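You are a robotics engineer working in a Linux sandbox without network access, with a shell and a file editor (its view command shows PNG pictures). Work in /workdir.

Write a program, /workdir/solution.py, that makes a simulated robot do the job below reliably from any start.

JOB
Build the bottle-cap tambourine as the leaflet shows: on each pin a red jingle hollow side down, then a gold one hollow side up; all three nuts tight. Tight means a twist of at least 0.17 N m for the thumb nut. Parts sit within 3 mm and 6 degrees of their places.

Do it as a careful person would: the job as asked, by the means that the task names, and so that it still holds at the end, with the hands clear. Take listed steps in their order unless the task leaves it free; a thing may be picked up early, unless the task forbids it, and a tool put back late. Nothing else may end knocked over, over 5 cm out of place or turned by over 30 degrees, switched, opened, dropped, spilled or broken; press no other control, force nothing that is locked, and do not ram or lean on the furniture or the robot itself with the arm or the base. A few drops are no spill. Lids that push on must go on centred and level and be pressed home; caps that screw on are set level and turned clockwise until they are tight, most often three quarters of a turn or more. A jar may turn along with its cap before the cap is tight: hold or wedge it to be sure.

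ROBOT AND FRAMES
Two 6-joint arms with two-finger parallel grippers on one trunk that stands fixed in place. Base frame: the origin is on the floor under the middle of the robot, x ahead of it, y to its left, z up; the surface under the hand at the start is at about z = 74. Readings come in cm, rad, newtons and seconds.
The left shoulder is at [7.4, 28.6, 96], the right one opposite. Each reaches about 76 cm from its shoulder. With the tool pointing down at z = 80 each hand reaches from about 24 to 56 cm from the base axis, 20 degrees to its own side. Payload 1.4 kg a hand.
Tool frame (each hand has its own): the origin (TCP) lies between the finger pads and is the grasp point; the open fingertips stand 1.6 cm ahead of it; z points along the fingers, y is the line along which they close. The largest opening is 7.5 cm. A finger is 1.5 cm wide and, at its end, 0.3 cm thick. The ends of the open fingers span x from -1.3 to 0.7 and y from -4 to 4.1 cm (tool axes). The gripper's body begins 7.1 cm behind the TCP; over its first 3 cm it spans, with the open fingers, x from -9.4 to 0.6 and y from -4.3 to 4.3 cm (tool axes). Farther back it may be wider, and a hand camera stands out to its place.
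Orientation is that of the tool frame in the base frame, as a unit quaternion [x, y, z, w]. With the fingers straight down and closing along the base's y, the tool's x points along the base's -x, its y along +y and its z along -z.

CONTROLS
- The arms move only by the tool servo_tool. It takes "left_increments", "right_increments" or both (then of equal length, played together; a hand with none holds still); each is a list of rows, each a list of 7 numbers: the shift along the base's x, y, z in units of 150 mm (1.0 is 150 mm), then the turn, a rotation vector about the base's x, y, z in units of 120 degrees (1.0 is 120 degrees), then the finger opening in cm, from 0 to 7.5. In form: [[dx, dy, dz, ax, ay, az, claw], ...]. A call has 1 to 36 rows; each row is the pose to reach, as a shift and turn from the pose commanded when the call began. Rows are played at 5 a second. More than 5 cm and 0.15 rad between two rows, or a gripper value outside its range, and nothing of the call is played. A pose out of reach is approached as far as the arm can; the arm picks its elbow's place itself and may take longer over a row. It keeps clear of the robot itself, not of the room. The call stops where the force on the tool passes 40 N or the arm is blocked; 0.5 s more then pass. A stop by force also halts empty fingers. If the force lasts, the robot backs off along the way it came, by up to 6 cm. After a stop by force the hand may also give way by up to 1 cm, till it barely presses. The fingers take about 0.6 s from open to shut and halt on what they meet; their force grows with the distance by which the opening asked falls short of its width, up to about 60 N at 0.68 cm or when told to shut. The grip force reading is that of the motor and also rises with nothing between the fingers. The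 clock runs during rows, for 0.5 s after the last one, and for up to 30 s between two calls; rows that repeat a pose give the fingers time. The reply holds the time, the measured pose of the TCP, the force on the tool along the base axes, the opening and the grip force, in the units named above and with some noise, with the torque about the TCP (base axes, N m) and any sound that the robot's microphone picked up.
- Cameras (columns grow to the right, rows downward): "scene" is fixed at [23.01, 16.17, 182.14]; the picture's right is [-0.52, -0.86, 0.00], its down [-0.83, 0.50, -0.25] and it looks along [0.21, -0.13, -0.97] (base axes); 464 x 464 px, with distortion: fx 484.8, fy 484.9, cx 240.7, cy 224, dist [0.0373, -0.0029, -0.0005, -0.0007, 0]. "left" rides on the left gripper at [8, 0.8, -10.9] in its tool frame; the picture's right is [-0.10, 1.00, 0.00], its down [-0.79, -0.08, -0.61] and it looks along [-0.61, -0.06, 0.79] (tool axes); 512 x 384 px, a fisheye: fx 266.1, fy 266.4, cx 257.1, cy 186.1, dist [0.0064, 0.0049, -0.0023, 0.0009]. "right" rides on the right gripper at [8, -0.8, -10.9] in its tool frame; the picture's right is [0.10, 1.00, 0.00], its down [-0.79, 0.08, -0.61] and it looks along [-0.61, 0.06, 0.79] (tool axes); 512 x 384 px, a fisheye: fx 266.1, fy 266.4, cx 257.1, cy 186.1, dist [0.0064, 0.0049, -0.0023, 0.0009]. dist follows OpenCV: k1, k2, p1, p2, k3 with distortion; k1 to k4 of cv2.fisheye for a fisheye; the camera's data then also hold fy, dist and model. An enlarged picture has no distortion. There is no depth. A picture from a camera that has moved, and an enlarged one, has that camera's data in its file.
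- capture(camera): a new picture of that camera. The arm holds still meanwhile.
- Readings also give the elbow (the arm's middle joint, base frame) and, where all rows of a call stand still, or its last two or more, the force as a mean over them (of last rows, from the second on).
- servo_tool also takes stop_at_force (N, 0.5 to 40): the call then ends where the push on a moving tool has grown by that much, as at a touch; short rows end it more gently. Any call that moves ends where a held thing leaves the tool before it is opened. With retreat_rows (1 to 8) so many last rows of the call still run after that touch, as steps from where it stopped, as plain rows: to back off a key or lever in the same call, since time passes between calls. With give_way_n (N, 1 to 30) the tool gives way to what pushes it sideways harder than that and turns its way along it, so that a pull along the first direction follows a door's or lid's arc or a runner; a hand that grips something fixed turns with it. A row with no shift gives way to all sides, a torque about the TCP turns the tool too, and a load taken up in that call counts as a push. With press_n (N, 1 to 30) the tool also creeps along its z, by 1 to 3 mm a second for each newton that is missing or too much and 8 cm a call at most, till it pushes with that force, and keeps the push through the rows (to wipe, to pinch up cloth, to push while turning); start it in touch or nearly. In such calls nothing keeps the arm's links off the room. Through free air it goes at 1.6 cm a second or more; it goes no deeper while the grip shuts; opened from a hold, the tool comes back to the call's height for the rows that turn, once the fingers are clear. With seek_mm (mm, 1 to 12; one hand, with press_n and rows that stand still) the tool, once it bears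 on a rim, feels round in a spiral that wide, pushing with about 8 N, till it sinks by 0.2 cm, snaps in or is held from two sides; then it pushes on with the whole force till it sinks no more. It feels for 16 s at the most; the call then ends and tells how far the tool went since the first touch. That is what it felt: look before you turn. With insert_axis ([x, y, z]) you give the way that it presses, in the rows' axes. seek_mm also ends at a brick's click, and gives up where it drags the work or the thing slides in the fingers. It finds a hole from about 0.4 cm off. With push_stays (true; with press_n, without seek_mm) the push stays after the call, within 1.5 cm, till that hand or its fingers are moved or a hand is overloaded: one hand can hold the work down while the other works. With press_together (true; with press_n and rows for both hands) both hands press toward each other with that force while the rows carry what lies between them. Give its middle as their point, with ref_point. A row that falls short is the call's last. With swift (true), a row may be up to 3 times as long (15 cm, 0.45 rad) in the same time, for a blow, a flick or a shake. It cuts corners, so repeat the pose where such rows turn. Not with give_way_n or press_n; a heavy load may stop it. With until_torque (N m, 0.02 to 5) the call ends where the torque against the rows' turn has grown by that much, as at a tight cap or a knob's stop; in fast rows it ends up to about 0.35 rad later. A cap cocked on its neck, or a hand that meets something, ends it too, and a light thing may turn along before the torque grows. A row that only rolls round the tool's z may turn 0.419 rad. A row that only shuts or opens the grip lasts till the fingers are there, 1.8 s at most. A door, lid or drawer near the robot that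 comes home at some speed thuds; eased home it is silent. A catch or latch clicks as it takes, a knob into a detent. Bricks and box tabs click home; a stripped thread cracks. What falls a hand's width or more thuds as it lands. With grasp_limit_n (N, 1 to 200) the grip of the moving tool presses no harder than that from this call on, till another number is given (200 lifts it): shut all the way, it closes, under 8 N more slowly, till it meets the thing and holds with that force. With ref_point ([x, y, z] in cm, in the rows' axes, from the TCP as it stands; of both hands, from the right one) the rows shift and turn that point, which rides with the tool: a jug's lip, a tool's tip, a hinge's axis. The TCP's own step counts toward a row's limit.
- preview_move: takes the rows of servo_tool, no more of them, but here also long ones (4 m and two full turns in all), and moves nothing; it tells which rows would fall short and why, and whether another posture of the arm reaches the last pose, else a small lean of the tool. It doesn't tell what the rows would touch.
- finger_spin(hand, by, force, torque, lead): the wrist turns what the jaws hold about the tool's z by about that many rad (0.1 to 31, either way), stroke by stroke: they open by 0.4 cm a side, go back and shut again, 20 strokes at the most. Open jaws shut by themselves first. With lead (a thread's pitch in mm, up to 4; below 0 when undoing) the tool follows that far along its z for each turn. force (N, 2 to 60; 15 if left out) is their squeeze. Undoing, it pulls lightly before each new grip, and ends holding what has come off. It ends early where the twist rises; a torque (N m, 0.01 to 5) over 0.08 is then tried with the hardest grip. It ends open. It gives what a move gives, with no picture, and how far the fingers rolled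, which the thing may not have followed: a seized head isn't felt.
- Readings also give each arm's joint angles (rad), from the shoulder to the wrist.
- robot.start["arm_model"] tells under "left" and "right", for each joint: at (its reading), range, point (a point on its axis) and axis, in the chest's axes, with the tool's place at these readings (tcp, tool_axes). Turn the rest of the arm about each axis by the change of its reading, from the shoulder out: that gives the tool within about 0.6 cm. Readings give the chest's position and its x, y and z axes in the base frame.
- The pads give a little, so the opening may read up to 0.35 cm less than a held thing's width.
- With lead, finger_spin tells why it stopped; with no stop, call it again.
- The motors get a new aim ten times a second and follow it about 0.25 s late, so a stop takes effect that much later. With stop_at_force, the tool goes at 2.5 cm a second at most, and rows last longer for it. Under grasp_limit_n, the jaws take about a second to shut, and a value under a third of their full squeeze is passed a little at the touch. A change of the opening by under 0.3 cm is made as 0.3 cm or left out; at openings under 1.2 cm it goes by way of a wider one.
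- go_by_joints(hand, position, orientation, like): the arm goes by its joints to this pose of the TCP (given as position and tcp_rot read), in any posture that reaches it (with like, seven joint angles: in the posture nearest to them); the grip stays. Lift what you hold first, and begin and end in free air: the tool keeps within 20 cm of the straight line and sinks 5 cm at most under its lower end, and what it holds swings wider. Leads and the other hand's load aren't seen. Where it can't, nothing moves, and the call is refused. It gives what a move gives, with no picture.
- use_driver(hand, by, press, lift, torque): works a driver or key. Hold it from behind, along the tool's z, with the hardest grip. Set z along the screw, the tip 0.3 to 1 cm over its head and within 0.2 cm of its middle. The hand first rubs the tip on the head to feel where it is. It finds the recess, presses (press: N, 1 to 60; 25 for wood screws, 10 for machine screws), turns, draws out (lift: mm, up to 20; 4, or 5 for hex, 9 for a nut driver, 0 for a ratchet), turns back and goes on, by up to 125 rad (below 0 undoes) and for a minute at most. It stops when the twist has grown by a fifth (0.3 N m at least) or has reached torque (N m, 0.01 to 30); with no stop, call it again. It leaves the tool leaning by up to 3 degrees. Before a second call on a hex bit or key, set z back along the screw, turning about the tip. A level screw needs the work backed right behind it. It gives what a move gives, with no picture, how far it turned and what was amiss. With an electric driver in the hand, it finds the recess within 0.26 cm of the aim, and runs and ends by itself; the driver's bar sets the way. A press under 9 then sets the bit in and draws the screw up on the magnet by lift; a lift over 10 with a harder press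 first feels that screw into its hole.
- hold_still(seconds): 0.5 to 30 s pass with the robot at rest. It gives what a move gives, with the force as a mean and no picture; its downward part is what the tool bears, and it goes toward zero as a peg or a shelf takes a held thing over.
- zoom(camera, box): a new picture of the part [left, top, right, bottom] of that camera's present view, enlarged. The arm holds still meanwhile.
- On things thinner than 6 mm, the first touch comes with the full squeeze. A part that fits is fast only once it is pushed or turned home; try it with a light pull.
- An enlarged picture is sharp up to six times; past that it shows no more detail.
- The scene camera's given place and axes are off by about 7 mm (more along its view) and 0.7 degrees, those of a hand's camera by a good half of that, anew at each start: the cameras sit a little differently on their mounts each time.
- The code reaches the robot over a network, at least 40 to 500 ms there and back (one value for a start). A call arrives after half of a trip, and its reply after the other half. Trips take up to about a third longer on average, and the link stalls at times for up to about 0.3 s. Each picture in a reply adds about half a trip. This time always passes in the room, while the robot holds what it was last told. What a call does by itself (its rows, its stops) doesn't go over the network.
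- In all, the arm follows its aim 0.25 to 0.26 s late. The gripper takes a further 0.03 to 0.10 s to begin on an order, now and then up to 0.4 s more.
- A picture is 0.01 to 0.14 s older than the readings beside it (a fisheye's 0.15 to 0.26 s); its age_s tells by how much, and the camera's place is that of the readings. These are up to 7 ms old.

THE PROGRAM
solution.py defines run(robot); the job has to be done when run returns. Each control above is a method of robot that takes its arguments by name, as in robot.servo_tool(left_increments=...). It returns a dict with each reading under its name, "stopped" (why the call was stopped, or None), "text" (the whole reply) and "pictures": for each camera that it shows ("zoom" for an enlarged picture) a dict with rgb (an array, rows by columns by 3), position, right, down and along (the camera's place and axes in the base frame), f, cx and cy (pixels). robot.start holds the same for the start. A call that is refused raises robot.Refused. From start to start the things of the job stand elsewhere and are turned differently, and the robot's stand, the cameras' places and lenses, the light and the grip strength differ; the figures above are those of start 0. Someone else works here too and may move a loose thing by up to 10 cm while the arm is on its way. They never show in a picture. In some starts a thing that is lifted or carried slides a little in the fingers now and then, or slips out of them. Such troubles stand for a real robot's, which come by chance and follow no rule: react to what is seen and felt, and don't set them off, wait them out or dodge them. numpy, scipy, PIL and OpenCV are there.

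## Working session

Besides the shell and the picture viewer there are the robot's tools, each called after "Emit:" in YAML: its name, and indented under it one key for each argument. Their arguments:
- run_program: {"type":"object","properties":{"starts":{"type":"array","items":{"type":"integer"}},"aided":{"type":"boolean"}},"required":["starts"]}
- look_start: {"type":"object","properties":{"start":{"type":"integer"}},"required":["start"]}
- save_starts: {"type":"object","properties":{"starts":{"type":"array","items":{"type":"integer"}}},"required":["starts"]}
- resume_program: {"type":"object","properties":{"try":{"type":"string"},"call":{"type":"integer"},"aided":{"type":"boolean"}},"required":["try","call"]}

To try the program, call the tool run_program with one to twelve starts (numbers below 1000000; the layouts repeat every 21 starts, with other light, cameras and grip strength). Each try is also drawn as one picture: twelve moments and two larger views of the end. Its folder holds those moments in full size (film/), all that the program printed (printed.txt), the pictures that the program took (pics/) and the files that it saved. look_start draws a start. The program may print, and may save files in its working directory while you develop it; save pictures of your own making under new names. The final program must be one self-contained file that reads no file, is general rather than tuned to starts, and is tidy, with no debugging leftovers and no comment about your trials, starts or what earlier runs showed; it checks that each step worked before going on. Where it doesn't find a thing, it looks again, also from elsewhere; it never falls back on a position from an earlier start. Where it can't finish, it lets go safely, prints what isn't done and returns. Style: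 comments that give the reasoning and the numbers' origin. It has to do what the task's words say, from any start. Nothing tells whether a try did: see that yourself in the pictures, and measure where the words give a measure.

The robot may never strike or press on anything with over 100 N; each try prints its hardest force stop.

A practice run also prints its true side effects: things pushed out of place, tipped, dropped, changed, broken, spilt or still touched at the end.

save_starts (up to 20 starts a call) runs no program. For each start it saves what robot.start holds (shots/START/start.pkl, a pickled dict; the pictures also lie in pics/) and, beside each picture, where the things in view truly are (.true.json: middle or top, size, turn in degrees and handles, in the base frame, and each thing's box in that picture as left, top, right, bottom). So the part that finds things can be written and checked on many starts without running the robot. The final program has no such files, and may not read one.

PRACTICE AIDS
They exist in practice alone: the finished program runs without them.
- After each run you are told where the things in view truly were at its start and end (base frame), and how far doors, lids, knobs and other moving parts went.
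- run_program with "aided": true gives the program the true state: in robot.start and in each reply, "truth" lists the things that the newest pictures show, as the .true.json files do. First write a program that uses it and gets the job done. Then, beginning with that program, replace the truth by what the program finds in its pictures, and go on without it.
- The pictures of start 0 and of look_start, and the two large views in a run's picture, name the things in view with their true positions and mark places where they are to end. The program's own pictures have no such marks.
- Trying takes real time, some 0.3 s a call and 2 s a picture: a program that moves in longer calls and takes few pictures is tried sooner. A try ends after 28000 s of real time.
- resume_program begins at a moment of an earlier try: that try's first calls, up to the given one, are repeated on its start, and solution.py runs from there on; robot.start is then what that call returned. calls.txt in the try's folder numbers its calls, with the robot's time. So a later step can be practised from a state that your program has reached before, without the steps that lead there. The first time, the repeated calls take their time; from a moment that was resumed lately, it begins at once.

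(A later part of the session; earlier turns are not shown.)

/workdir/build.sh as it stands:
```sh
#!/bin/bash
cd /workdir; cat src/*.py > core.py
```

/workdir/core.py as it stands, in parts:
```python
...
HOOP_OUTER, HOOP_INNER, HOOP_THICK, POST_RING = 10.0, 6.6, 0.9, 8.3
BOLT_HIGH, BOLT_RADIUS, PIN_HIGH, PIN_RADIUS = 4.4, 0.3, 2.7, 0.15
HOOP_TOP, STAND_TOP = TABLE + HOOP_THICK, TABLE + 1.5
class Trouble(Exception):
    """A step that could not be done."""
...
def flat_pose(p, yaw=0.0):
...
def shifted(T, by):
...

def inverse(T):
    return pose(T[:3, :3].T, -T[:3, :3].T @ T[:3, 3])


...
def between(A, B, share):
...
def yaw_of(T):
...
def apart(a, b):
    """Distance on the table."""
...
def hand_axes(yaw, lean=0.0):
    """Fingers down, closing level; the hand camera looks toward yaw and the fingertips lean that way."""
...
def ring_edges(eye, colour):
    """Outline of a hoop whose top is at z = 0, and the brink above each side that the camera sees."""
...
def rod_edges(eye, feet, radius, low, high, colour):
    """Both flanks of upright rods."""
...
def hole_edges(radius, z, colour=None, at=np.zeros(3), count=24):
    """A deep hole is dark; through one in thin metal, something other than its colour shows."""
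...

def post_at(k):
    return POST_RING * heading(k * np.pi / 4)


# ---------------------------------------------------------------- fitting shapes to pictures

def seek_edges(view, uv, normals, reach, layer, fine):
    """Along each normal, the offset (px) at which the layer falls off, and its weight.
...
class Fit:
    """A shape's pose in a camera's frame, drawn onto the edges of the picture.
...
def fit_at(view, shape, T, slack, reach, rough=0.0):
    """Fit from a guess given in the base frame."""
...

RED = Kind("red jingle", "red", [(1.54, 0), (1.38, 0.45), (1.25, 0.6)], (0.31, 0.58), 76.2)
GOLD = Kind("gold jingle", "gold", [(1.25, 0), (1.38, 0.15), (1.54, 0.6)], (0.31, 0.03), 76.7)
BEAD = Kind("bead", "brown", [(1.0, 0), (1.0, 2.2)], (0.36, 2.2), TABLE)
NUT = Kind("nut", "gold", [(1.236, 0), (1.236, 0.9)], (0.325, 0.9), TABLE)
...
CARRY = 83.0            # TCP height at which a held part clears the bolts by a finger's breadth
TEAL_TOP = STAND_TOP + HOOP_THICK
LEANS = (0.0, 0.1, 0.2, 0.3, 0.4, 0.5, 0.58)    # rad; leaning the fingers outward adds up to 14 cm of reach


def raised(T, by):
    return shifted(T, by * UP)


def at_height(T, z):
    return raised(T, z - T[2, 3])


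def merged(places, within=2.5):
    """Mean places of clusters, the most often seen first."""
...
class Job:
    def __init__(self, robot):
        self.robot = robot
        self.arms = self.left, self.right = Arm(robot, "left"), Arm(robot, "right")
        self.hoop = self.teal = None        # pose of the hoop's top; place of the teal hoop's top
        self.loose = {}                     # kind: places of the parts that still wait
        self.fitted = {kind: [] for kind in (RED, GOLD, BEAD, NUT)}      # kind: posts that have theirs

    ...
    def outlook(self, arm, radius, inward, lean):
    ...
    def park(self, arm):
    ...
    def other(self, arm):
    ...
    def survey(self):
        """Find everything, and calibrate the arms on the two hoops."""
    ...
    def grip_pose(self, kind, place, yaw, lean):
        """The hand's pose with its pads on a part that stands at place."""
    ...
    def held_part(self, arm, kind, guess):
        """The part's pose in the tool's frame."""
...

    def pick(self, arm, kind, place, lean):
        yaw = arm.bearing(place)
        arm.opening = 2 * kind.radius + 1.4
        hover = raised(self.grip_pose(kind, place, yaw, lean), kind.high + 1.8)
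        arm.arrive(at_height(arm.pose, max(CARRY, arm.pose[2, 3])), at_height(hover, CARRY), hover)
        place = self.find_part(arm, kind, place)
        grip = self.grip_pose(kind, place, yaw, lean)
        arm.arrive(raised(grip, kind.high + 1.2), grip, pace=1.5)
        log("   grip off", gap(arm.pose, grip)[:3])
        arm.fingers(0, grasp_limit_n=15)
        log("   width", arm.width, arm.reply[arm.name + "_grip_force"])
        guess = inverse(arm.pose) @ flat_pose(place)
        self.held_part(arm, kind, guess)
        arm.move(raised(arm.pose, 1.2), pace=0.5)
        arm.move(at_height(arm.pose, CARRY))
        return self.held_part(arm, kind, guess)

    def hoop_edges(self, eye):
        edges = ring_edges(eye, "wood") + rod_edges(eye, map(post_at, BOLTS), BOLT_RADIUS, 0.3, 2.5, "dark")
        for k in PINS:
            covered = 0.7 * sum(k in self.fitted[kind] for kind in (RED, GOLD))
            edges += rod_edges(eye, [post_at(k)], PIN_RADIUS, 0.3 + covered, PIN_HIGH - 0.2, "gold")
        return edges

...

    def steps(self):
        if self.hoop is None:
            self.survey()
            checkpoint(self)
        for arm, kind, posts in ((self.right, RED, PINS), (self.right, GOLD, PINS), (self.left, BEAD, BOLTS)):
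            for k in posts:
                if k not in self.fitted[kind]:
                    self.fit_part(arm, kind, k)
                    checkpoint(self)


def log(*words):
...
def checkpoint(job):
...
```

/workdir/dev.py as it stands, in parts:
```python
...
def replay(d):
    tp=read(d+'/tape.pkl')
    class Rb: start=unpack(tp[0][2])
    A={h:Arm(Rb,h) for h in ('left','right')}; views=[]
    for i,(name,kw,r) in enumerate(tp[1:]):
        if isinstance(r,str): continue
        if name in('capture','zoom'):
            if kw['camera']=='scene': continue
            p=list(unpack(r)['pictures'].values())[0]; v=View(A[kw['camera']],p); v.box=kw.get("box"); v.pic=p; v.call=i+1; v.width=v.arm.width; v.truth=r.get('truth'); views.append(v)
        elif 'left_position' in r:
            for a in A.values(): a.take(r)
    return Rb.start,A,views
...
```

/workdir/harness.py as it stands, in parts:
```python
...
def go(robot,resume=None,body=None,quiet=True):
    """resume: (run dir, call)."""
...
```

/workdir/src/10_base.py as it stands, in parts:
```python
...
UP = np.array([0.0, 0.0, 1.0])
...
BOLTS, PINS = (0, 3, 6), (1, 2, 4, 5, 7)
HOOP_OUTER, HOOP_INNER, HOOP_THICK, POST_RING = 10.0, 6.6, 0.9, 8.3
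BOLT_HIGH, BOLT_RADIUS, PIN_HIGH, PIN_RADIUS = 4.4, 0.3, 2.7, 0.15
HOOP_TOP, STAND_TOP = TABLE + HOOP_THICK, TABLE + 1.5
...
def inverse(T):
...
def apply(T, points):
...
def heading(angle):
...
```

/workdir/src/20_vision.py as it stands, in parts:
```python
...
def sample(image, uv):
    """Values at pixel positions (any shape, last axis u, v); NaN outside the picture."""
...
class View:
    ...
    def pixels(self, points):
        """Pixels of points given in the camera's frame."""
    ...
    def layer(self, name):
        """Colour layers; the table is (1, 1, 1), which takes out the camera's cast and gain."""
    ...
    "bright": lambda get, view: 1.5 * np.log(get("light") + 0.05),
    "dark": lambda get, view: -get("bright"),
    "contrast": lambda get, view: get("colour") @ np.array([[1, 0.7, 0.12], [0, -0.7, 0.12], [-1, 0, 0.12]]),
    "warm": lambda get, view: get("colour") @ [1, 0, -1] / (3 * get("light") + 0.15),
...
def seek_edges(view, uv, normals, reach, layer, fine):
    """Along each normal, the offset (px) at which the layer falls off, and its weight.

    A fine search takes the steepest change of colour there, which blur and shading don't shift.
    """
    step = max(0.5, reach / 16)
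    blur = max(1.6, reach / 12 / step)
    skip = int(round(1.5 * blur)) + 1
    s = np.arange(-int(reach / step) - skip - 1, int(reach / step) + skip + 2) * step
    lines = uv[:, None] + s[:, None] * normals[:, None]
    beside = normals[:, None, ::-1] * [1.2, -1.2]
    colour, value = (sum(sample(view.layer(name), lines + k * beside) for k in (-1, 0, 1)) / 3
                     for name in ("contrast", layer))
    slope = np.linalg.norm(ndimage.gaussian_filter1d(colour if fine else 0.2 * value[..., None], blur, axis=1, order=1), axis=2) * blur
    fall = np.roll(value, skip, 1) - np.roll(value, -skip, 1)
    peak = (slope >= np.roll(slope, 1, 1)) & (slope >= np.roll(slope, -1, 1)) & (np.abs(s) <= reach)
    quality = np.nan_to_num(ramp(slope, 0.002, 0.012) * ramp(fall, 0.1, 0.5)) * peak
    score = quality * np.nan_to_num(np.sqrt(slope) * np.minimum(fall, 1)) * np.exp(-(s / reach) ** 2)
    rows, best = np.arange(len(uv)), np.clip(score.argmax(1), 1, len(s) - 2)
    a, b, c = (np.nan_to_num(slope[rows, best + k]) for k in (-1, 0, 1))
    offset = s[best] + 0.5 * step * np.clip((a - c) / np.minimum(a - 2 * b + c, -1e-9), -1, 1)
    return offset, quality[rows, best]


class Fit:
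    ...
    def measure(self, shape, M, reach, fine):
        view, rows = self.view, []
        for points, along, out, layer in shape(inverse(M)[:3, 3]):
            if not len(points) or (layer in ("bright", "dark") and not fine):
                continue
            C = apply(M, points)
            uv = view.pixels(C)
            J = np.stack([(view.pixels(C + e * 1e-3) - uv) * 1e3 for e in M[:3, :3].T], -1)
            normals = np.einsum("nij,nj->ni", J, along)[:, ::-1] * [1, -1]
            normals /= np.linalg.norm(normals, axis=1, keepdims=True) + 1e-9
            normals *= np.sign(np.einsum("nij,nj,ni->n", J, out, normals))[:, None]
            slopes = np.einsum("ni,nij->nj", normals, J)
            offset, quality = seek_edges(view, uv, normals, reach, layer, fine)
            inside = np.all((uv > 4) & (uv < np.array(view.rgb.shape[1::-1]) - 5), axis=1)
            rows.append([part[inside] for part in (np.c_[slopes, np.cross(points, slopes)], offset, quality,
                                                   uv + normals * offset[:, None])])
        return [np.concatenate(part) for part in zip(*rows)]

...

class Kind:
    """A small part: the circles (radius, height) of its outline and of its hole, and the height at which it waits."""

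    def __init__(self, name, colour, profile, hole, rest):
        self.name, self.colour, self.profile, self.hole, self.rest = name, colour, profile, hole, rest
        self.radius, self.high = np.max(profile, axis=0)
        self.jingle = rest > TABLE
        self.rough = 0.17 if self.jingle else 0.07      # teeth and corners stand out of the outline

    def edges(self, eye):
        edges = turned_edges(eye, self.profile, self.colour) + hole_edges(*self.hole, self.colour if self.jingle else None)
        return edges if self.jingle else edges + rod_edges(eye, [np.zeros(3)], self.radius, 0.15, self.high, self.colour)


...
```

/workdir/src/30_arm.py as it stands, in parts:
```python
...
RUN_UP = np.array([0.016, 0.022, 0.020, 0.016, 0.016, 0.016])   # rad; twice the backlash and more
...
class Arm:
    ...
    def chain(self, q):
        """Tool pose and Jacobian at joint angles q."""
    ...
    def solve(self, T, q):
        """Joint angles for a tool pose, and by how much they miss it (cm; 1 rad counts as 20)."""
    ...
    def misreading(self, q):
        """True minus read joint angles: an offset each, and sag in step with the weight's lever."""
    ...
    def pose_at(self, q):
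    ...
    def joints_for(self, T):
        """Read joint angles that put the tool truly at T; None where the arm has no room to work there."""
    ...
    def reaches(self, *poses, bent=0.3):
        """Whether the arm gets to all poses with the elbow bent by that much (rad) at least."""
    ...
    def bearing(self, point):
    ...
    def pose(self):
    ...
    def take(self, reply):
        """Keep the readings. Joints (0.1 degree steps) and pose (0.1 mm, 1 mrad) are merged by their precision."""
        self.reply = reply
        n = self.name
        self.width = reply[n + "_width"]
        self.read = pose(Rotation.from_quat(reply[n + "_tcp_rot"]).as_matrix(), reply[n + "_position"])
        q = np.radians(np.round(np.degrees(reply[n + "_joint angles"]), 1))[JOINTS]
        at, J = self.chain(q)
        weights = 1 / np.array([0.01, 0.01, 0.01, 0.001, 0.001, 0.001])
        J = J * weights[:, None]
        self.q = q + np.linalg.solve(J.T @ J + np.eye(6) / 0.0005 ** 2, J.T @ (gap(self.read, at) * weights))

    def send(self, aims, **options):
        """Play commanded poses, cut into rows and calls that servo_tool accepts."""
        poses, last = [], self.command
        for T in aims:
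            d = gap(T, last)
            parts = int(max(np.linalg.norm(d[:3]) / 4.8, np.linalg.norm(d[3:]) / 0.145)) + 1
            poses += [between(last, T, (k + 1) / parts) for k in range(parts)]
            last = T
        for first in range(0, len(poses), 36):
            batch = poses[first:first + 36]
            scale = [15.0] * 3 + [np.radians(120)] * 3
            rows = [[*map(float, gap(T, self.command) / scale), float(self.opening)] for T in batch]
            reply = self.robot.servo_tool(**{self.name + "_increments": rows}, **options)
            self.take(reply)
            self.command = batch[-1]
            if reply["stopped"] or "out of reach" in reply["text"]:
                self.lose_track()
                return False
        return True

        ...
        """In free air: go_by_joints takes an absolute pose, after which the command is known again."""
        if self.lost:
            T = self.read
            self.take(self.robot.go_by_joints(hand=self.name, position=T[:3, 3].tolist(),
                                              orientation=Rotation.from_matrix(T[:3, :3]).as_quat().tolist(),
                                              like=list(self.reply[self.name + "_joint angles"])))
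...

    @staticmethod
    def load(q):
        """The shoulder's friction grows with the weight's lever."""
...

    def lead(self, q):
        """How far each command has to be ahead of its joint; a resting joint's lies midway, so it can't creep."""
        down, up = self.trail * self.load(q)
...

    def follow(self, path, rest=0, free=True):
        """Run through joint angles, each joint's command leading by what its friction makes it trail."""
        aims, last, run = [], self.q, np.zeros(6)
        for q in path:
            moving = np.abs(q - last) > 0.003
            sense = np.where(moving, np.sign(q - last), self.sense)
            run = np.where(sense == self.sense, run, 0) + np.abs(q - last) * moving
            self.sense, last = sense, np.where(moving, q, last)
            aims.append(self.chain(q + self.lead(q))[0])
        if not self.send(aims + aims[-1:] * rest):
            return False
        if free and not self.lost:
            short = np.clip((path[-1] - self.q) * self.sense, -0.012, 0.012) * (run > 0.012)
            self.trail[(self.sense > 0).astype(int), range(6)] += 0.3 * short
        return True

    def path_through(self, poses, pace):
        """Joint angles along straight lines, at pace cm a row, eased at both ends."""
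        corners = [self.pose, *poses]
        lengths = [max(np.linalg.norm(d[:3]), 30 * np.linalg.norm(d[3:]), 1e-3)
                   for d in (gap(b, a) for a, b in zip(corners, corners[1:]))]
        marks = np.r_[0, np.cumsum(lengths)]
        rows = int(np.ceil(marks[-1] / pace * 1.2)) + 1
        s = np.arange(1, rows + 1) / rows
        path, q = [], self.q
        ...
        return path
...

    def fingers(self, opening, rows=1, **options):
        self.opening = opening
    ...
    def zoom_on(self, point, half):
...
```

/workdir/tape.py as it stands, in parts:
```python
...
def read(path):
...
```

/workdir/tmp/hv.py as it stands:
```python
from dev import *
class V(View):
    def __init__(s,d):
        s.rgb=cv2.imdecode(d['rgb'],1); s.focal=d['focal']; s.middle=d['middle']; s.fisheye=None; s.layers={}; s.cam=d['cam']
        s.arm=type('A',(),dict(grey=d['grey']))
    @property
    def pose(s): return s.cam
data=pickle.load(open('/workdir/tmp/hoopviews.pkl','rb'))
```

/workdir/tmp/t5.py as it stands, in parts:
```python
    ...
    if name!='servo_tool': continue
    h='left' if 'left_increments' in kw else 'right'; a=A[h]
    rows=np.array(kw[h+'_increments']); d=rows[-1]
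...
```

View /workdir/tmp/m.png

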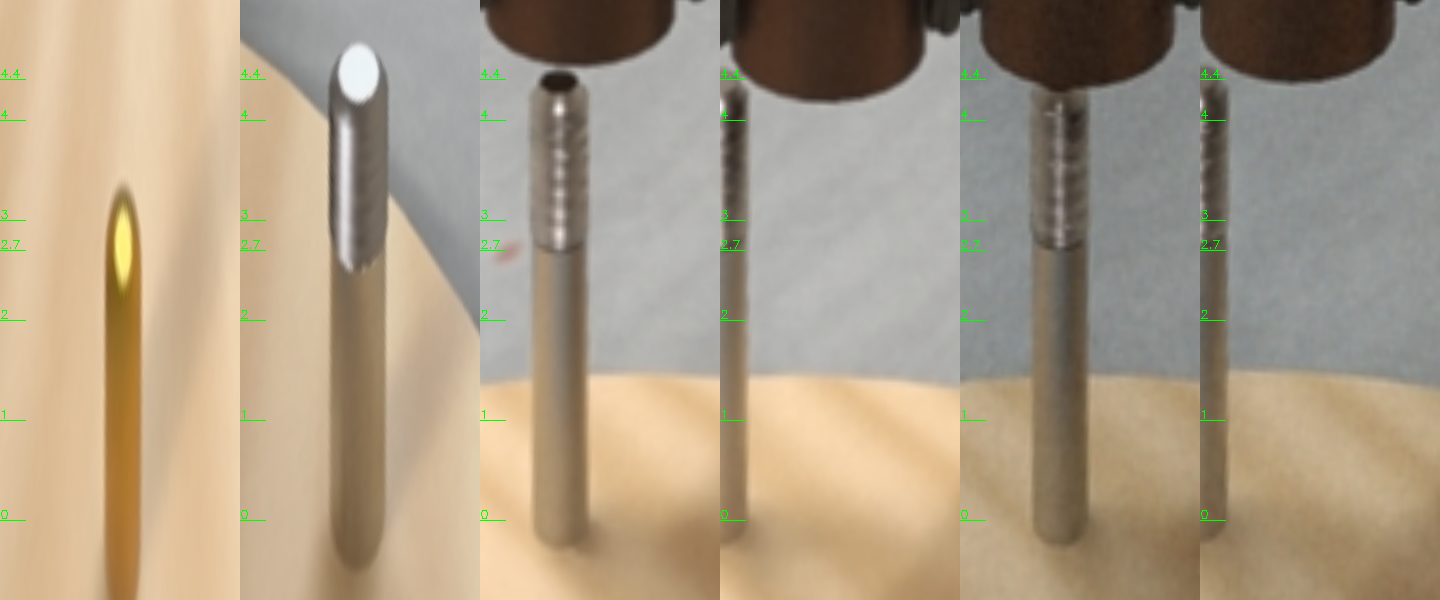

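```bash
cd /workdir && python3 - <<'E'
import re
p='src/20_vision.py'; s=open(p).read()
s=s.replace('''    colour, value = (sum(sample(view.layer(name), lines + k * beside) for k in (-1, 0, 1)) / 3
                     for name in ("contrast", layer))
''','''    colour, value = (sum(sample(view.layer(name), lines + k * beside) for k in (-1, 0, 1)) / 3
                     for name in ("contrast", "light" if layer == "any" else layer))
''')
s=s.replace('''    fall = np.roll(value, skip, 1) - np.roll(value, -skip, 1)
''','''    fall = np.full_like(value, 0.5) if layer == "any" else np.roll(value, skip, 1) - np.roll(value, -skip, 1)
''')
s=s.replace('(layer in ("bright", "dark") and not fine)','(layer in ("bright", "any") and not fine)')
s=s.replace('''    "dark": lambda get, view: -get("bright"),
''','')
s=s.replace('''class Kind:''','''def scan_turn(view, M, rods, span):
    """The turn of a hoop (pose M in the camera's frame) at which most of its rods have an edge on both flanks.

    Bare steel mirrors what is around it, so only the edges' direction and spacing are used, not their sign.
    Returns the turn and how far it stands out from the best one elsewhere.
    """
    colour = view.layer("contrast")
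    across, down = (ndimage.gaussian_filter(colour, (1.1, 1.1, 0), order=order) for order in ((0, 1, 0), (1, 0, 0)))
    turns = np.arange(-span, span, 0.002)
    score = np.zeros(len(turns))
    eye = inverse(M)[:3, 3]
    for k, radius, low, high in rods:
        feet = POST_RING * np.array([heading(k * np.pi / 4 + a) for a in turns])
        aside = np.cross(UP, eye - feet)
        aside *= radius / np.linalg.norm(aside, axis=1, keepdims=True)
        heights = np.arange(low, high, 0.08)[:, None] * UP
        sides = [view.pixels(apply(M, (feet + s * aside)[:, None] + heights)) for s in (1, -1)]
        normal = sides[0] - sides[1]
        normal /= np.linalg.norm(normal, axis=2, keepdims=True)
        strengths = []
        for uv in sides:
            du, dv = (np.nan_to_num(sample(slope, uv)) for slope in (across, down))
            crossing, along = du * normal[..., :1] + dv * normal[..., 1:], du * normal[..., 1:] - dv * normal[..., :1]
            crossing, along = (np.linalg.norm(ndimage.uniform_filter1d(g, 5, axis=1), axis=2) for g in (crossing, along))
            strength = np.maximum(crossing - 1.5 * along, 0)
            strengths.append(strength / (strength + 0.012))
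        shown = np.linalg.norm(np.diff(sides[0], axis=1), axis=2).mean() / 20       # long in the picture counts more
        score += shown * (strengths[0] * strengths[1]).sum(1)
    best = score.argmax()
    return turns[best], score[best] - np.max(score[np.abs(turns - turns[best]) > 0.02], initial=0)


class Kind:''')
open(p,'w').write(s)
p='src/10_base.py'; s=open(p).read()
s=s.replace('4.4, 0.3, 2.7, 0.15','4.4, 0.28, 2.7, 0.17')
open(p,'w').write(s)
E
./build.sh; cat > tmp/b.py <<'E'
import sys; sys.path.insert(0,'tmp')
from hv import *
ims=[]
for d in data:
    v=V(d); M=d['local']
    low=dict(zip(PINS,d['low']))
    rods=[(k,BOLT_RADIUS,0.2,4.2) for k in BOLTS]+[(k,PIN_RADIUS,low[k],2.55) for k in PINS]
    t=time.time(); a,m=scan_turn(v,M,rods,0.25); t=time.time()-t
    print('%s%d %.1f(%.1f)'%(d['arm'][0],d['call'],np.degrees(a),m),end=' | ')
print(t)
E
./py tmp/b.py
```

```text
r45 0.1(3.9) | r59 0.2(5.7) | r72 -0.1(3.9) | r81 -0.1(3.1) | r85 -0.1(3.7) | r94 -0.1(3.2) | r98 -0.1(3.5) | r106 -0.1(3.5) | r110 -0.1(3.6) | r126 -0.1(4.4) | r139 0.1(1.3) | r154 0.1(1.2) | r162 0.1(1.4) | r166 0.1(1.2) | r172 0.1(1.3) | r176 0.1(1.2) | r192 0.2(1.6) | r205 -0.2(3.0) | r220 0.1(3.4) | r235 0.1(3.5) | r244 -0.2(3.2) | r248 0.1(3.8) | r254 0.1(3.3) | r259 0.2(3.0) | r272 0.2(2.0) | r287 0.2(1.9) | r302 0.2(1.9) | r311 -0.2(3.4) | r324 0.2(2.5) | r334 -0.2(4.0) | r347 0.1(2.5) | r357 -0.2(2.8) | r370 3.6(0.2) | r380 -0.1(0.5) | r393 -0.2(2.9) | r403 -0.1(3.1) | r416 0.2(1.8) | r430 0.2(2.3) | l444 2.9(3.0) | l457 4.7(2.7) | l461 6.0(2.5) | l469 8.7(2.7) | l473 8.4(3.1) | l484 8.8(2.1) | l497 11.1(1.4) | l505 11.6(1.1) | l518 11.7(1.6) | l532 11.7(2.2) | r45 0.2(3.5) | r53 0.2(4.9) | r66 0.1(4.0) | r72 0.1(3.4) | r76 0.1(3.5) | r91 -0.1(3.9) | r106 -0.1(3.6) | r122 -0.1(4.2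) | r135 0.0(1.6) | r144 0.3(1.8) | r157 -0.2(2.9) | r162 -0.2(2.8) | r166 -0.1(3.2) | r175 -0.2(2.9) | r179 0.0(3.4) | r188 -0.2(2.9) | r192 0.0(3.3) | r200 -0.2(2.9) | r205 -0.1(2.8) | r218 0.2(1.6) | r227 -0.2(2.6) | r240 0.3(2.2) | r254 0.1(2.4) | r258 0.3(2.5) | r269 0.1(2.5) | r282 0.1(2.7) | r295 -0.2(2.4) | r308 2.3(0.0) | r316 -0.2(0.8) | r329 -0.2(2.3) | r338 -0.2(3.2) | r351 0.2(1.4) | r366 0.2(1.1) | r371 0.2(2.0) | l385 1.5(3.0) | l396 4.6(2.5) | l400 4.2(3.0) | l408 7.0(2.7) | l412 8.4(2.9) | l427 8.4(3.2) | l443 8.0(1.7) | 0.06456327438354492
```

```bash
cd /workdir && cat > tmp/a.py <<'E'
from dev import *
for d in('runs/010_start7','runs/010_start28'):
    tp=read(d+'/tape.pkl')
    for i,(n,kw,r) in enumerate(tp):
        if i and not isinstance(r,str) and n=='servo_tool':
            t=r['text']
            if r['stopped'] or 'reach' in t or 'clear' in t or 'short' in t:
                h='left' if 'left_increments' in kw else 'right'
                print(d[-2:],i,len(kw[h+'_increments']),r['stopped'],'|',t[:330].replace('\n',' '),'|',np.round(r[h+'_joint angles'],2))
E
./py tmp/a.py | cut -c1-700 | head -12
```

```text
t7 482 1 None | t: 598.2 left_position: [47.46, -11.7, 81.56] left_tcp_rot: [0.326, 0.904, -0.11, 0.256] left_force: [0.8, 0.2, 0.8] left_mean force: [-0.86, 0.69, 0.28] left_torque: [0.01, 0.01, -0.01] left_width: 3.4 left_grip_force: 0.0 left_joint angles: [0.787, 1.051, 0.0, 0.956, 0.569, 1.588, 0.089] left_elbow: [23.61, 12.41, 109.1] left  | [0.79 1.05 0.   0.96 0.57 1.59 0.09]
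t7 489 13 stopped in row 12 (left hand): the force on the tool passed its limit at 41 N (the readings are from after the stop); the commanded pose is now the measured one | t: 609.2 left_position: [25.46, 11.29, 75.62] left_tcp_rot: [0.382, 0.924, -0.001, 0.02] left_force: [0.9, 0.2, 6.4] left_torque: [0.02, 0.2, -0.03] left_width: 3.37 left_grip_force: 0.0 left_joint angles: [0.777, 0.492, 0.0, 2.201, 0.412, 1.585, -0.009] left_elbow: [16.3, 19.9, 119.29] right_position: [32.47, -42.58, 95.87] rig | [ 0.78  0.49  0.    2.2   0.41  1.58 -0.01]
t7 508 16 None | t: 633.9 left_position: [21.42, 7.58, 80.63] left_tcp_rot: [0.466, 0.875, -0.045, 0.122] left_force: [0.4, -0.1, 3.1] left_torque: [0.03, 0.08, 0.02] left_width: 3.4 left_grip_force: 0.0 left_joint angles: [0.991, 0.18, 0.0, 2.372, 0.333, 1.609, 0.005] left_elbow: [9.7, 24.39, 121.99] left hand out of reach, approached as far as | [0.99 0.18 0.   2.37 0.33 1.61 0.  ]
t7 510 11 None | t: 635.0 left_position: [21.42, 7.57, 80.62] left_tcp_rot: [0.466, 0.875, -0.045, 0.122] left_force: [1.3, -0.3, 4.1] left_torque: [0.02, 0.12, 0.0] left_width: 3.4 left_grip_force: 0.0 left_joint angles: [0.991, 0.18, 0.0, 2.372, 0.332, 1.609, 0.005] left_elbow: [9.7, 24.39, 121.99] left hand out of reach, approached as far as  | [0.99 0.18 0.   2.37 0.33 1.61 0.  ]
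28 441 1 None | t: 524.5 left_position: [48.25, -11.87, 81.67] left_tcp_rot: [0.318, 0.903, -0.113, 0.265] left_force: [1.3, -1.2, 0.3] left_mean force: [-0.93, 0.96, 0.22] left_torque: [-0.01, 0.06, -0.01] left_width: 3.41 left_grip_force: 0.1 left_joint angles: [0.78, 1.065, 0.0, 0.932, 0.562, 1.592, 0.098] left_elbow: [23.8, 12.4, 108.81] le | [0.78 1.06 0.   0.93 0.56 1.59 0.1 ]
28 446 20 stopped in row 3 (left hand): the force on the tool passed its limit at 40 N (the readings are from after the stop); the commanded pose is now the measured one | t: 528.9 left_position: [45.17, -8.93, 76.5] left_tcp_rot: [0.319, 0.908, -0.107, 0.251] left_force: [-0.7, 0.3, 1.4] left_torque: [0.03, -0.11, 0.03] left_width: 3.41 left_grip_force: 0.2 left_joint angles: [0.78, 0.977, 0.0, 1.307, 0.304, 1.592, 0.099] left_elbow: [22.99, 13.19, 110.8] right_position: [32.54, -42.47, 95.73] ri | [0.78 0.98 0.   1.31 0.3  1.59 0.1 ]
```

```bash
cd /workdir && cat > tmp/a.py <<'E'
from dev import *
tp=read('runs/010_start7/tape.pkl')
for i in (481,482,483,489,508,510):
    t=tp[i][2]['text']; print(i,'|',[l for l in t.split('\n') if not l.startswith(('left_','right_','t:','chest'))])
E
./py tmp/a.py | cut -c1-900
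```

```text
481 | ["left joints allow a turn about the tool's z of: [2.094, -1.92]"]
482 | ["left hand out of reach, approached as far as the arm can: row 1 (row 1: the arm can't take that pose from this posture; short by 0.0 cm and 0.052 rad)", "left joints allow a turn about the tool's z of: [2.094, -1.92]"]
483 | ["left joints allow a turn about the tool's z of: [2.094, -1.92]"]
489 | ["left joints allow a turn about the tool's z of: [1.222, -0.349]", 'stops so far: 1, the hardest at 41 N', 'stopped in row 12 (left hand): the force on the tool passed its limit at 41 N (the readings are from after the stop); the commanded pose is now the measured one']
508 | ["left hand out of reach, approached as far as the arm can: row 12 (row 12: the arm would meet the robot's body; short by 1.0 cm and 0.035 rad)", "left joints allow a turn about the tool's z of: [0.0, -1.92]", 'stops so far: 1, the hardest at 41 N']
510 | ["left hand out of reach, approached as far as the arm can: row 1 (row 1: the arm would meet the robot's body; short by 1.2 cm and 0.035 rad)", "left joints allow a turn about the tool's z of: [0.0, -1.92]", 'stops so far: 1, the hardest at 41 N']
```

```bash
cd /workdir && python3 - <<'E'
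p='src/30_arm.py'; s=open(p).read()
a=s.index('    def send(self, aims'); b=s.index('    @staticmethod\n    def load')
s=s[:a]+'''    def rows(self, poses):
        scale = [15.0] * 3 + [np.radians(120)] * 3
        return {self.name + "_increments": [[*map(float, gap(T, self.command) / scale), float(self.opening)] for T in poses]}

    def send(self, aims, **options):
        """Play commanded poses, cut into rows and calls that servo_tool accepts."""
        poses, last = [], self.command
        for T in aims:
            d = gap(T, last)
            parts = int(max(np.linalg.norm(d[:3]) / 4.8, np.linalg.norm(d[3:]) / 0.145)) + 1
            poses += [between(last, T, (k + 1) / parts) for k in range(parts)]
            last = T
        for first in range(0, len(poses), 36):
            batch = poses[first:first + 36]
            reply = self.robot.servo_tool(**self.rows(batch), **options)
            self.take(reply)
            self.command = batch[-1]
            if reply["stopped"] or "out of reach" in reply["text"]:
                log("   ARM", reply["stopped"], [line for line in reply["text"].split("\\n") if "out of reach" in line])
                self.lost, self.sense = True, np.zeros(6)
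                if reply["stopped"]:
                    self.command = self.read
                return False
        return True

    def regain_track(self):
        """After a stop the commanded pose is unknown. go_by_joints takes an absolute one; it needs free air."""
        if self.lost:
            T = self.read
            self.take(self.robot.go_by_joints(hand=self.name, position=T[:3, 3].tolist(),
                                              orientation=Rotation.from_matrix(T[:3, :3]).as_quat().tolist(),
                                              like=list(self.reply[self.name + "_joint angles"])))
            self.command, self.sense, self.lost = T, np.zeros(6), False

    def rise(self, z, pace=2.0):
        """Straight up to height z at least; where the command is unknown, by steps from wherever it is."""
        if not self.lost and self.pose[2, 3] < z - 0.5:
            self.move(at_height(self.pose, z), pace=pace, free=False)
        for _ in range(3):
            if self.lost and self.pose[2, 3] < z - 1:
                self.send([raised(self.command, z - self.pose[2, 3])])
        self.regain_track()

    def has_room(self, *poses):
        """Whether the robot would go through these poses without meeting itself."""
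        joints = [self.joints_for(T) for T in poses]
        if any(q is None for q in joints):
            return False
        text = self.robot.preview_move(**self.rows([self.chain(q)[0] for q in joints]))["text"]
        log("   preview", text[:300])
        return "short" not in text

'''+s[b:]
a=s.index('    def follow(self'); b=s.index('    def path_through')
s=s[:a]+'''    def follow(self, path, rest=0, free=True):
        """Run through joint angles, each joint's command leading by what its friction makes it trail.

        After rest rows the leads are taken back, so that nothing creeps on while a picture is taken.
        """
        aims, last, run, self.sense = [], self.q, np.zeros(6), np.zeros(6)
        for q in path:
            moving = np.abs(q - last) > 0.003
            sense = np.where(moving, np.sign(q - last), self.sense)
            run = np.where(sense == self.sense, run, 0) + np.abs(q - last) * moving
            self.sense, last = sense, np.where(moving, q, last)
            aims.append(self.chain(q + self.lead(q))[0])
        sense = self.sense
        if rest:
            self.sense = np.zeros(6)
            aims += aims[-1:] * rest + [self.chain(path[-1] + self.lead(path[-1]))[0]]
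        if not self.send(aims):
            return False
        if free and rest and not self.lost:
            short = np.clip((path[-1] - self.q) * sense, -0.012, 0.012) * (run > 0.012)
            self.trail[(sense > 0).astype(int), range(6)] += 0.25 * short
        return True

'''+s[b:]
a=s.index('    def path_through'); b=s.index('    def fingers(')
s=s[:a]+'''    def path_through(self, poses, pace, q=None):
        """Joint angles along straight lines, at pace cm a row, eased at both ends."""
        q = self.q if q is None else q
        corners = [self.pose_at(q), *poses]
        lengths = [max(np.linalg.norm(d[:3]), 30 * np.linalg.norm(d[3:]), 1e-3)
                   for d in (gap(b, a) for a, b in zip(corners, corners[1:]))]
        marks = np.r_[0, np.cumsum(lengths)]
        rows = int(np.ceil(marks[-1] / pace * 1.2)) + 1
        s = np.arange(1, rows + 1) / rows
        path = []
        for at in marks[-1] * (0.4 * s + 0.6 * s * s * (3 - 2 * s)):
            leg = min(np.searchsorted(marks, at) - 1, len(lengths) - 1)
            T = between(corners[leg], corners[leg + 1], (at - marks[leg]) / lengths[leg])
            true = self.solve(T, q + self.misreading(q))[0]
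            q = true - self.misreading(true - self.misreading(q))
            q = np.clip(q, self.limits[0] + [0.03, 0.03, 0.2, 0.03, 0.03, 0.03], self.limits[1] - 0.03)
            path.append(q)
        return path

    def move(self, *poses, pace=3.5, rest=0, free=True):
        return self.follow(self.path_through(poses, pace), rest, free)

    def run_in(self, goal, joints=1):
        """The end of an exact move: the chosen joints come to their goal turning forward."""
        return [goal - joints * self.forward * RUN_UP * (1 - share) for share in (0, 0, 0.35, 0.65, 0.85, 1)]

    def arrive(self, *poses, pace=3.5):
        """Move through poses and come to rest at the last one."""
        goal = self.joints_for(poses[-1])
        if goal is None:
            raise Trouble("the %s arm cannot reach %s" % (self.name, np.round(poses[-1][:3, 3], 1)))
        end = self.run_in(goal)
        return self.follow(self.path_through([*poses[:-1], self.pose_at(end[0])], pace) + end[1:], rest=2)

    # The last centimetre onto a post is made by the shoulder alone. With several joints turning, each
    # sticks and slips in its own time and the hand wobbles by 1 to 3 mm; one joint's arc is always the same.

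    def sunk(self, q, point, z):
        """Joint angles after the shoulder has brought a point of the tool's frame to height z."""
        for _ in range(2):
            step = np.eye(6)[1] * 0.01
            here, there = (apply(self.pose_at(a), point)[2] for a in (q, q + step))
            q = q + step * (z - here) / (there - here)
        return q

    def landing(self, q, points, targets):
        """By how much (level, cm) the shoulder's arc would bring each point beside its target."""
        return np.array([(apply(self.pose_at(self.sunk(q, p, t[2])), p) - t)[:2] for p, t in zip(points, targets)])

    def aim(self, points, targets, within):
        """Trim the wrist till the points would land on their targets; the finest joints that can do it are used.

        The wrist's pitch comes to rest about 0.7 mm off its goal, at random, so strokes are repeated till one hits.
        """
        for trial in range(12):
            miss = self.landing(self.q, points, targets)
            if np.linalg.norm(miss, axis=1).max() < within * (1 + trial / 12):
                return True
            effects = np.array([(self.landing(self.q + 0.01 * e, points, targets) - miss).ravel() * 100 for e in np.eye(6)[3:]]).T
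            for joints in ([2], [1], [0], [1, 2], [0, 2], [0, 1], [0, 1, 2]):
                step = np.zeros(3)
                step[joints] = np.linalg.lstsq(effects[:, joints], -miss.ravel(), rcond=None)[0]
                left = np.linalg.norm(miss + (effects @ step).reshape(-1, 2), axis=1).max()
                if left < 0.7 * within and np.abs(step).max() < 0.07:
                    break
            step = np.r_[0, 0, 0, step]
            if np.abs(step).max() > 0.07 or not self.follow(self.run_in(self.q + step, step != 0), rest=2):
                return False
        return False

    def sink(self, point, z, then):
        """The shoulder lowers a point to height z, and the whole arm goes on to the pose then."""
        low = self.sunk(self.q, point, z)
        arc = list(np.linspace(self.q, low, int(abs(low[1] - self.q[1]) / 0.008) + 3)[1:])
        return self.follow(arc + [low] + self.path_through([then], 0.4, low), rest=1, free=False)

'''+s[b:]
open(p,'w').write(s)
p='src/10_base.py'; s=open(p).read()
s=s.replace('''def inverse(T):''','''def raised(T, by):
    return shifted(T, by * UP)


def at_height(T, z):
    return raised(T, z - T[2, 3])


def inverse(T):''')
open(p,'w').write(s)
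p='src/20_vision.py'; s=open(p).read()
s=s.replace('[(1.54, 0), (1.38, 0.45), (1.25, 0.6)], (0.31, 0.58)','[(1.57, 0), (1.41, 0.46), (1.275, 0.61)], (0.316, 0.59)')
s=s.replace('[(1.25, 0), (1.38, 0.15), (1.54, 0.6)], (0.31, 0.03)','[(1.275, 0), (1.41, 0.15), (1.57, 0.61)], (0.316, 0.03)')
open(p,'w').write(s)

p='src/40_job.py'; s=open(p).read()
s=s.replace('''def raised(T, by):
    return shifted(T, by * UP)


def at_height(T, z):
    return raised(T, z - T[2, 3])


''','')
a=s.index('    def hoop_edges(self'); b=s.index('    def steps(self')
s=s[:a]+'''    def rods(self):
        """The stretches of the posts that still show: (post, radius, from, to), heights over the hoop."""
        if self.capped:
            return [(k, BOLT_RADIUS, CAP + 0.1, BOLT_HIGH - 0.15) for k in BOLTS if k not in self.fitted[NUT]]
        return ([(k, BOLT_RADIUS, 2.4 if k in self.fitted[BEAD] else 0.2, BOLT_HIGH - 0.15) for k in BOLTS] +
                [(k, PIN_RADIUS, 0.2 + 0.65 * sum(k in self.fitted[j] for j in (RED, GOLD)), PIN_HIGH - 0.15) for k in PINS])

    def body_edges(self, eye):
        if self.capped:
            return [(points + CAP * UP, *rest) for points, *rest in teal_edges(eye - CAP * UP, holes=False)]
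        return ring_edges(eye, "wood")

    def hoop_edges(self, eye):
        return self.body_edges(eye) + [flank for k, *rod in self.rods() for flank in rod_edges(eye, [post_at(k)], *rod, "any")]

    def refit_hoop(self, view, reach=0.7, span=0.12):
        """The hoop's pose as this picture shows it, free of the arm's errors."""
        ring = fit_at(view, self.body_edges, self.hoop, [1, 1, 0.3, 0.005, 0.005, 1e-3], reach)
        angle, margin = scan_turn(view, ring.local, self.rods(), span)
        fit = Fit(view, self.hoop_edges, ring.local @ flat_pose([0, 0, 0], angle * (margin > 0.5)), [0.1, 0.1, 0.1, 0.002, 0.002, 0.005], 0.1)
        log("   hoop", gap(fit.pose, self.hoop)[:3], np.degrees(gap(fit.pose, self.hoop)[3:]), "share %.2f margin %.1f" % (ring.share, margin))
        self.hoop = flat_pose([*fit.pose[:2, 3], HOOP_TOP], yaw_of(fit.pose))
        return fit.pose

    def tip_of(self, arm, k):
        view = arm.zoom_on(apply(self.hoop, post_at(k) + 2 * UP), 125)
        return apply(self.refit_hoop(view), post_at(k) + UP * (PIN_HIGH if k in PINS else BOLT_HIGH))

    def thread(self, arm, kind, held, k, axes, depth):
        """Bring the held part's hole onto post k, to that depth under its tip."""
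        point = apply(held, (kind.hole[1] - 0.03 if kind is RED else 0) * UP)       # where the post enters the hole
        tip = apply(self.hoop, post_at(k) + UP * (PIN_HIGH if k in PINS else BOLT_HIGH))
        above = kind.radius + 0.2 + (0.5 if kind is RED else 0)       # from there the camera sees the tip
        for attempt in range(5):
            entry = pose(axes, tip - axes @ point)
            q = arm.joints_for(entry)
            hover = arm.pose_at(arm.sunk(q, point, tip[2] + above))
            arm.arrive(at_height(hover, max(arm.pose[2, 3], hover[2, 3])), hover)
            tip = self.tip_of(arm, k)
            for look in range(3):
                t = arm.reply["t"]
                log("   miss", arm.landing(arm.q, [point], [tip]))
                good = arm.aim([point], [tip], 0.05)
                log("   aimed", good, "%.1f s" % (arm.reply["t"] - t), arm.landing(arm.q, [point], [tip]))
                tip = self.tip_of(arm, k)
                if not good or np.linalg.norm(arm.landing(arm.q, [point], [tip])) < 0.09:
                    break
            if not good:
                continue
            log("   final", arm.landing(arm.q, [point], [tip]))
            R = arm.pose_at(arm.sunk(arm.q, point, tip[2]))[:3, :3]
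            arm.sink(point, tip[2] - 0.5, pose(R, tip - depth * UP - R @ point))
            log("   down", apply(arm.pose, point) - tip, arm.reply[arm.name + "_force"])
            if apply(arm.pose, point)[2] < tip[2] - 0.4 or kind is NUT:
                return pose(R, tip - R @ point)
            held = self.held_part(arm, kind, held)
            point = apply(held, (kind.hole[1] - 0.03 if kind is RED else 0) * UP)
            tip = self.tip_of(arm, k)
            log("   BLOCKED", apply(arm.pose, point) - tip)
            arm.move(raised(arm.pose, 1.2), pace=0.6, free=False)

    def plan_grip(self, arm, kind, place, post):
        for bent in (0.7, 0.4):
            for lean in LEANS:
                for roll in (0, 0.5, -0.5, 1, -1):
                    grips = [self.grip_pose(kind, place, arm.bearing(place) + roll, lean), self.grip_pose(kind, post, arm.bearing(post), lean)]
                    if arm.reaches(*(raised(T, by) for T in grips for by in (0, 7)), bent=bent):
                        if arm.has_room(at_height(grips[0], CARRY), shifted(grips[0], [-0.7, 0, 0])):
                            return roll, lean

    def fit_part(self, arm, kind, k):
        place = min(self.loose[kind], key=lambda p: apart(p, self.hoop[:3, 3]))
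        post = apply(self.hoop, post_at(k) + 0.5 * UP)
        self.park(self.other(arm))
        roll, lean = self.plan_grip(arm, kind, place, post)
        log(kind.name, "to", k, "lean", lean, "roll", roll, "t", arm.reply["t"])
        held = self.pick(arm, kind, place, arm.bearing(place) + roll, lean)
        self.loose[kind] = [p for p in self.loose[kind] if p is not place]
        entry = self.thread(arm, kind, held, k, hand_axes(arm.bearing(post), lean), 1.2)
        seat = raised(entry, {RED: -1.4, GOLD: -1.7, BEAD: -3.9}[kind])
        arm.move(seat, pace=0.5, free=False)
        log("   seat", gap(arm.pose, seat)[:3], arm.reply[arm.name + "_force"])
        arm.fingers(2 * kind.radius + 1.4)
        arm.move(raised(entry, 1.5), pace=1.2, rest=1)
        self.fitted[kind].append(k)
        H = self.refit_hoop(arm.zoom_on(apply(self.hoop, post_at(k) + 2 * UP), 125))
        P = H @ flat_pose(post_at(k) + (0.62 if kind is GOLD else 0) * UP)
        f = fit_at(arm.zoom_on(apply(P, kind.high / 2 * UP), 46), kind.edges, P, [0.5, 0.5, 0.5, 0.01, 0.01, 1e-3], 0.5, kind.rough)
        log("   SEATED", gap(f.pose, P)[:3], np.degrees(gap(f.pose, P)[3:]), "%.2f" % f.share)
        arm.rise(CARRY)

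'''+s[b:]
s=s.replace('''    def pick(self, arm, kind, place, lean):
        yaw = arm.bearing(place)
''','''    def pick(self, arm, kind, place, yaw, lean):
''')
s=s.replace('''        self.held_part(arm, kind, guess)
        arm.move(raised(arm.pose, 1.2), pace=0.5)
        arm.move(at_height(arm.pose, CARRY))
''','''        arm.move(raised(arm.pose, 1.2), pace=0.5)
        arm.move(at_height(arm.pose, CARRY))
''')
s=s.replace('''        self.loose = {} ''','''        self.capped = False                 # whether the teal hoop is on
        self.loose = {} ''')
s=s.replace('TEAL_TOP = STAND_TOP + HOOP_THICK\n','TEAL_TOP = STAND_TOP + HOOP_THICK\nCAP = BEAD.high + HOOP_THICK        # the fitted teal hoop\'s top over the pinned hoop\'s\n')
open(p,'w').write(s)
p='src/20_vision.py'; s=open(p).read()
s=s.replace('''def post_at(k):
    return POST_RING * heading(k * np.pi / 4)
''','''def post_at(k):
    return POST_RING * heading(k * np.pi / 4)


def teal_edges(eye, holes=True):
    return ring_edges(eye, "teal") + [edge for k in range(8 * holes) for edge in hole_edges(0.375, 0, at=post_at(k), count=16)]
''')
open(p,'w').write(s)
E
./build.sh; cat > solution.py <<'E'
import sys; sys.path.insert(0,'/workdir')
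import harness, core
from core import *
def body(job):
    job.survey(); core.checkpoint(job)
    for arm,kind,posts in ((job.left,BEAD,BOLTS),(job.right,RED,(2,4,5)),(job.right,GOLD,(2,))):
        for k in posts: job.fit_part(arm,kind,k); core.checkpoint(job)
    arm=job.right; arm.rise(88)
    for n in range(3):
        arm.lost=True; T=arm.read; q=arm.q.copy(); arm.regain_track(); core.log('regain',gap(arm.read,T),arm.reply['text'][-200:])
        G=job.outlook(arm,40,0.1*n,0.2); arm.arrive(G); core.log('arrive',gap(arm.pose,G))
def run(robot):
    harness.go(robot,body=body)
E
```

```text
(no output)
```

Emit:
run_program:
  starts: [7]

```text
start 7: the program ran to its end; ended at 158 s after 128 calls; force stops 0; side effects: none; picture: runs/012_start7/film.png
truly, at the start (base frame, cm): pinned hoop middle [43.4, -4.0, 76.6], turned 0.0 degrees; teal hoop middle [36.8, 26.0, 75.9], turned -90.0 degrees; red jingle middle [39.0, -27.0, 76.5], turned -101.0 degrees; gold jingle middle [44.5, -28.1, 77.0], turned -101.0 degrees; red jingle middle [38.0, -32.1, 76.5], turned -78.0 degrees; gold jingle middle [43.5, -33.2, 77.0], turned -78.0 degrees; red jingle middle [37.0, -37.2, 76.5], turned -55.0 degrees; gold jingle middle [42.5, -38.3, 77.0], turned -55.0 degrees; red jingle middle [35.9, -42.3, 76.5], turned -32.0 degrees; gold jingle middle [41.4, -43.4, 77.0], turned -32.0 degrees; red jingle middle [34.9, -47.4, 76.5], turned -9.0 degrees; gold jingle middle [40.4, -48.5, 77.0], turned -9.0 degrees; spacer bead middle [27.3, 3.1, 75.1], turned 46.0 degrees; spacer bead middle [25.3, 11.1, 75.1], turned -53.0 degrees; spacer bead middle [21.1, 8.1, 75.1], turned -74.0 degrees; thumb nut middle [28.3, -15.2, 74.4], turned -66.0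 degrees
truly, at the end (base frame, cm): pinned hoop middle [43.4, -4.0, 76.6], turned 1.0 degrees; teal hoop middle [36.8, 26.0, 75.9], turned -90.0 degrees; red jingle middle [39.0, -27.0, 76.5], turned -101.0 degrees; gold jingle middle [44.5, -28.1, 77.0], turned -101.0 degrees; red jingle middle [38.0, -32.1, 76.5], turned -78.0 degrees; gold jingle middle [43.5, -33.2, 77.0], turned -78.0 degrees; red jingle middle [37.0, -37.2, 76.5], turned -55.0 degrees; gold jingle middle [42.5, -38.3, 77.0], turned -55.0 degrees; red jingle middle [35.9, -42.3, 76.5], turned -32.0 degrees; gold jingle middle [41.4, -43.4, 77.0], turned -32.0 degrees; red jingle middle [34.9, -47.4, 76.5], turned -9.0 degrees; gold jingle middle [40.4, -48.5, 77.0], turned -9.0 degrees; spacer bead middle [49.3, -9.9, 76.0], turned 57.0 degrees; spacer bead middle [43.4, 4.3, 76.0], turned -43.0 degrees; spacer bead middle [21.1, 8.1, 75.1], turned -74.0 degrees; thumb nut middle [28.3, -15.2, 74.4], turned -66.0 degrees
 try: (body or core.Job.steps)(job)
         ~~~~~~~~~~~~~~~~~~~~~~~~^^^^^
  File "solution.py", line 7, in body
    for k in posts: job.fit_part(arm,kind,k); core.checkpoint(job)
                    ~~~~~~~~~~~~^^^^^^^^^^^^
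  File "/workdir/core.py", line 1017, in fit_part
    roll, lean = self.plan_grip(arm, kind, place, post)
    ^^^^^^^^^^
TypeError: cannot unpack non-iterable NoneType object
```

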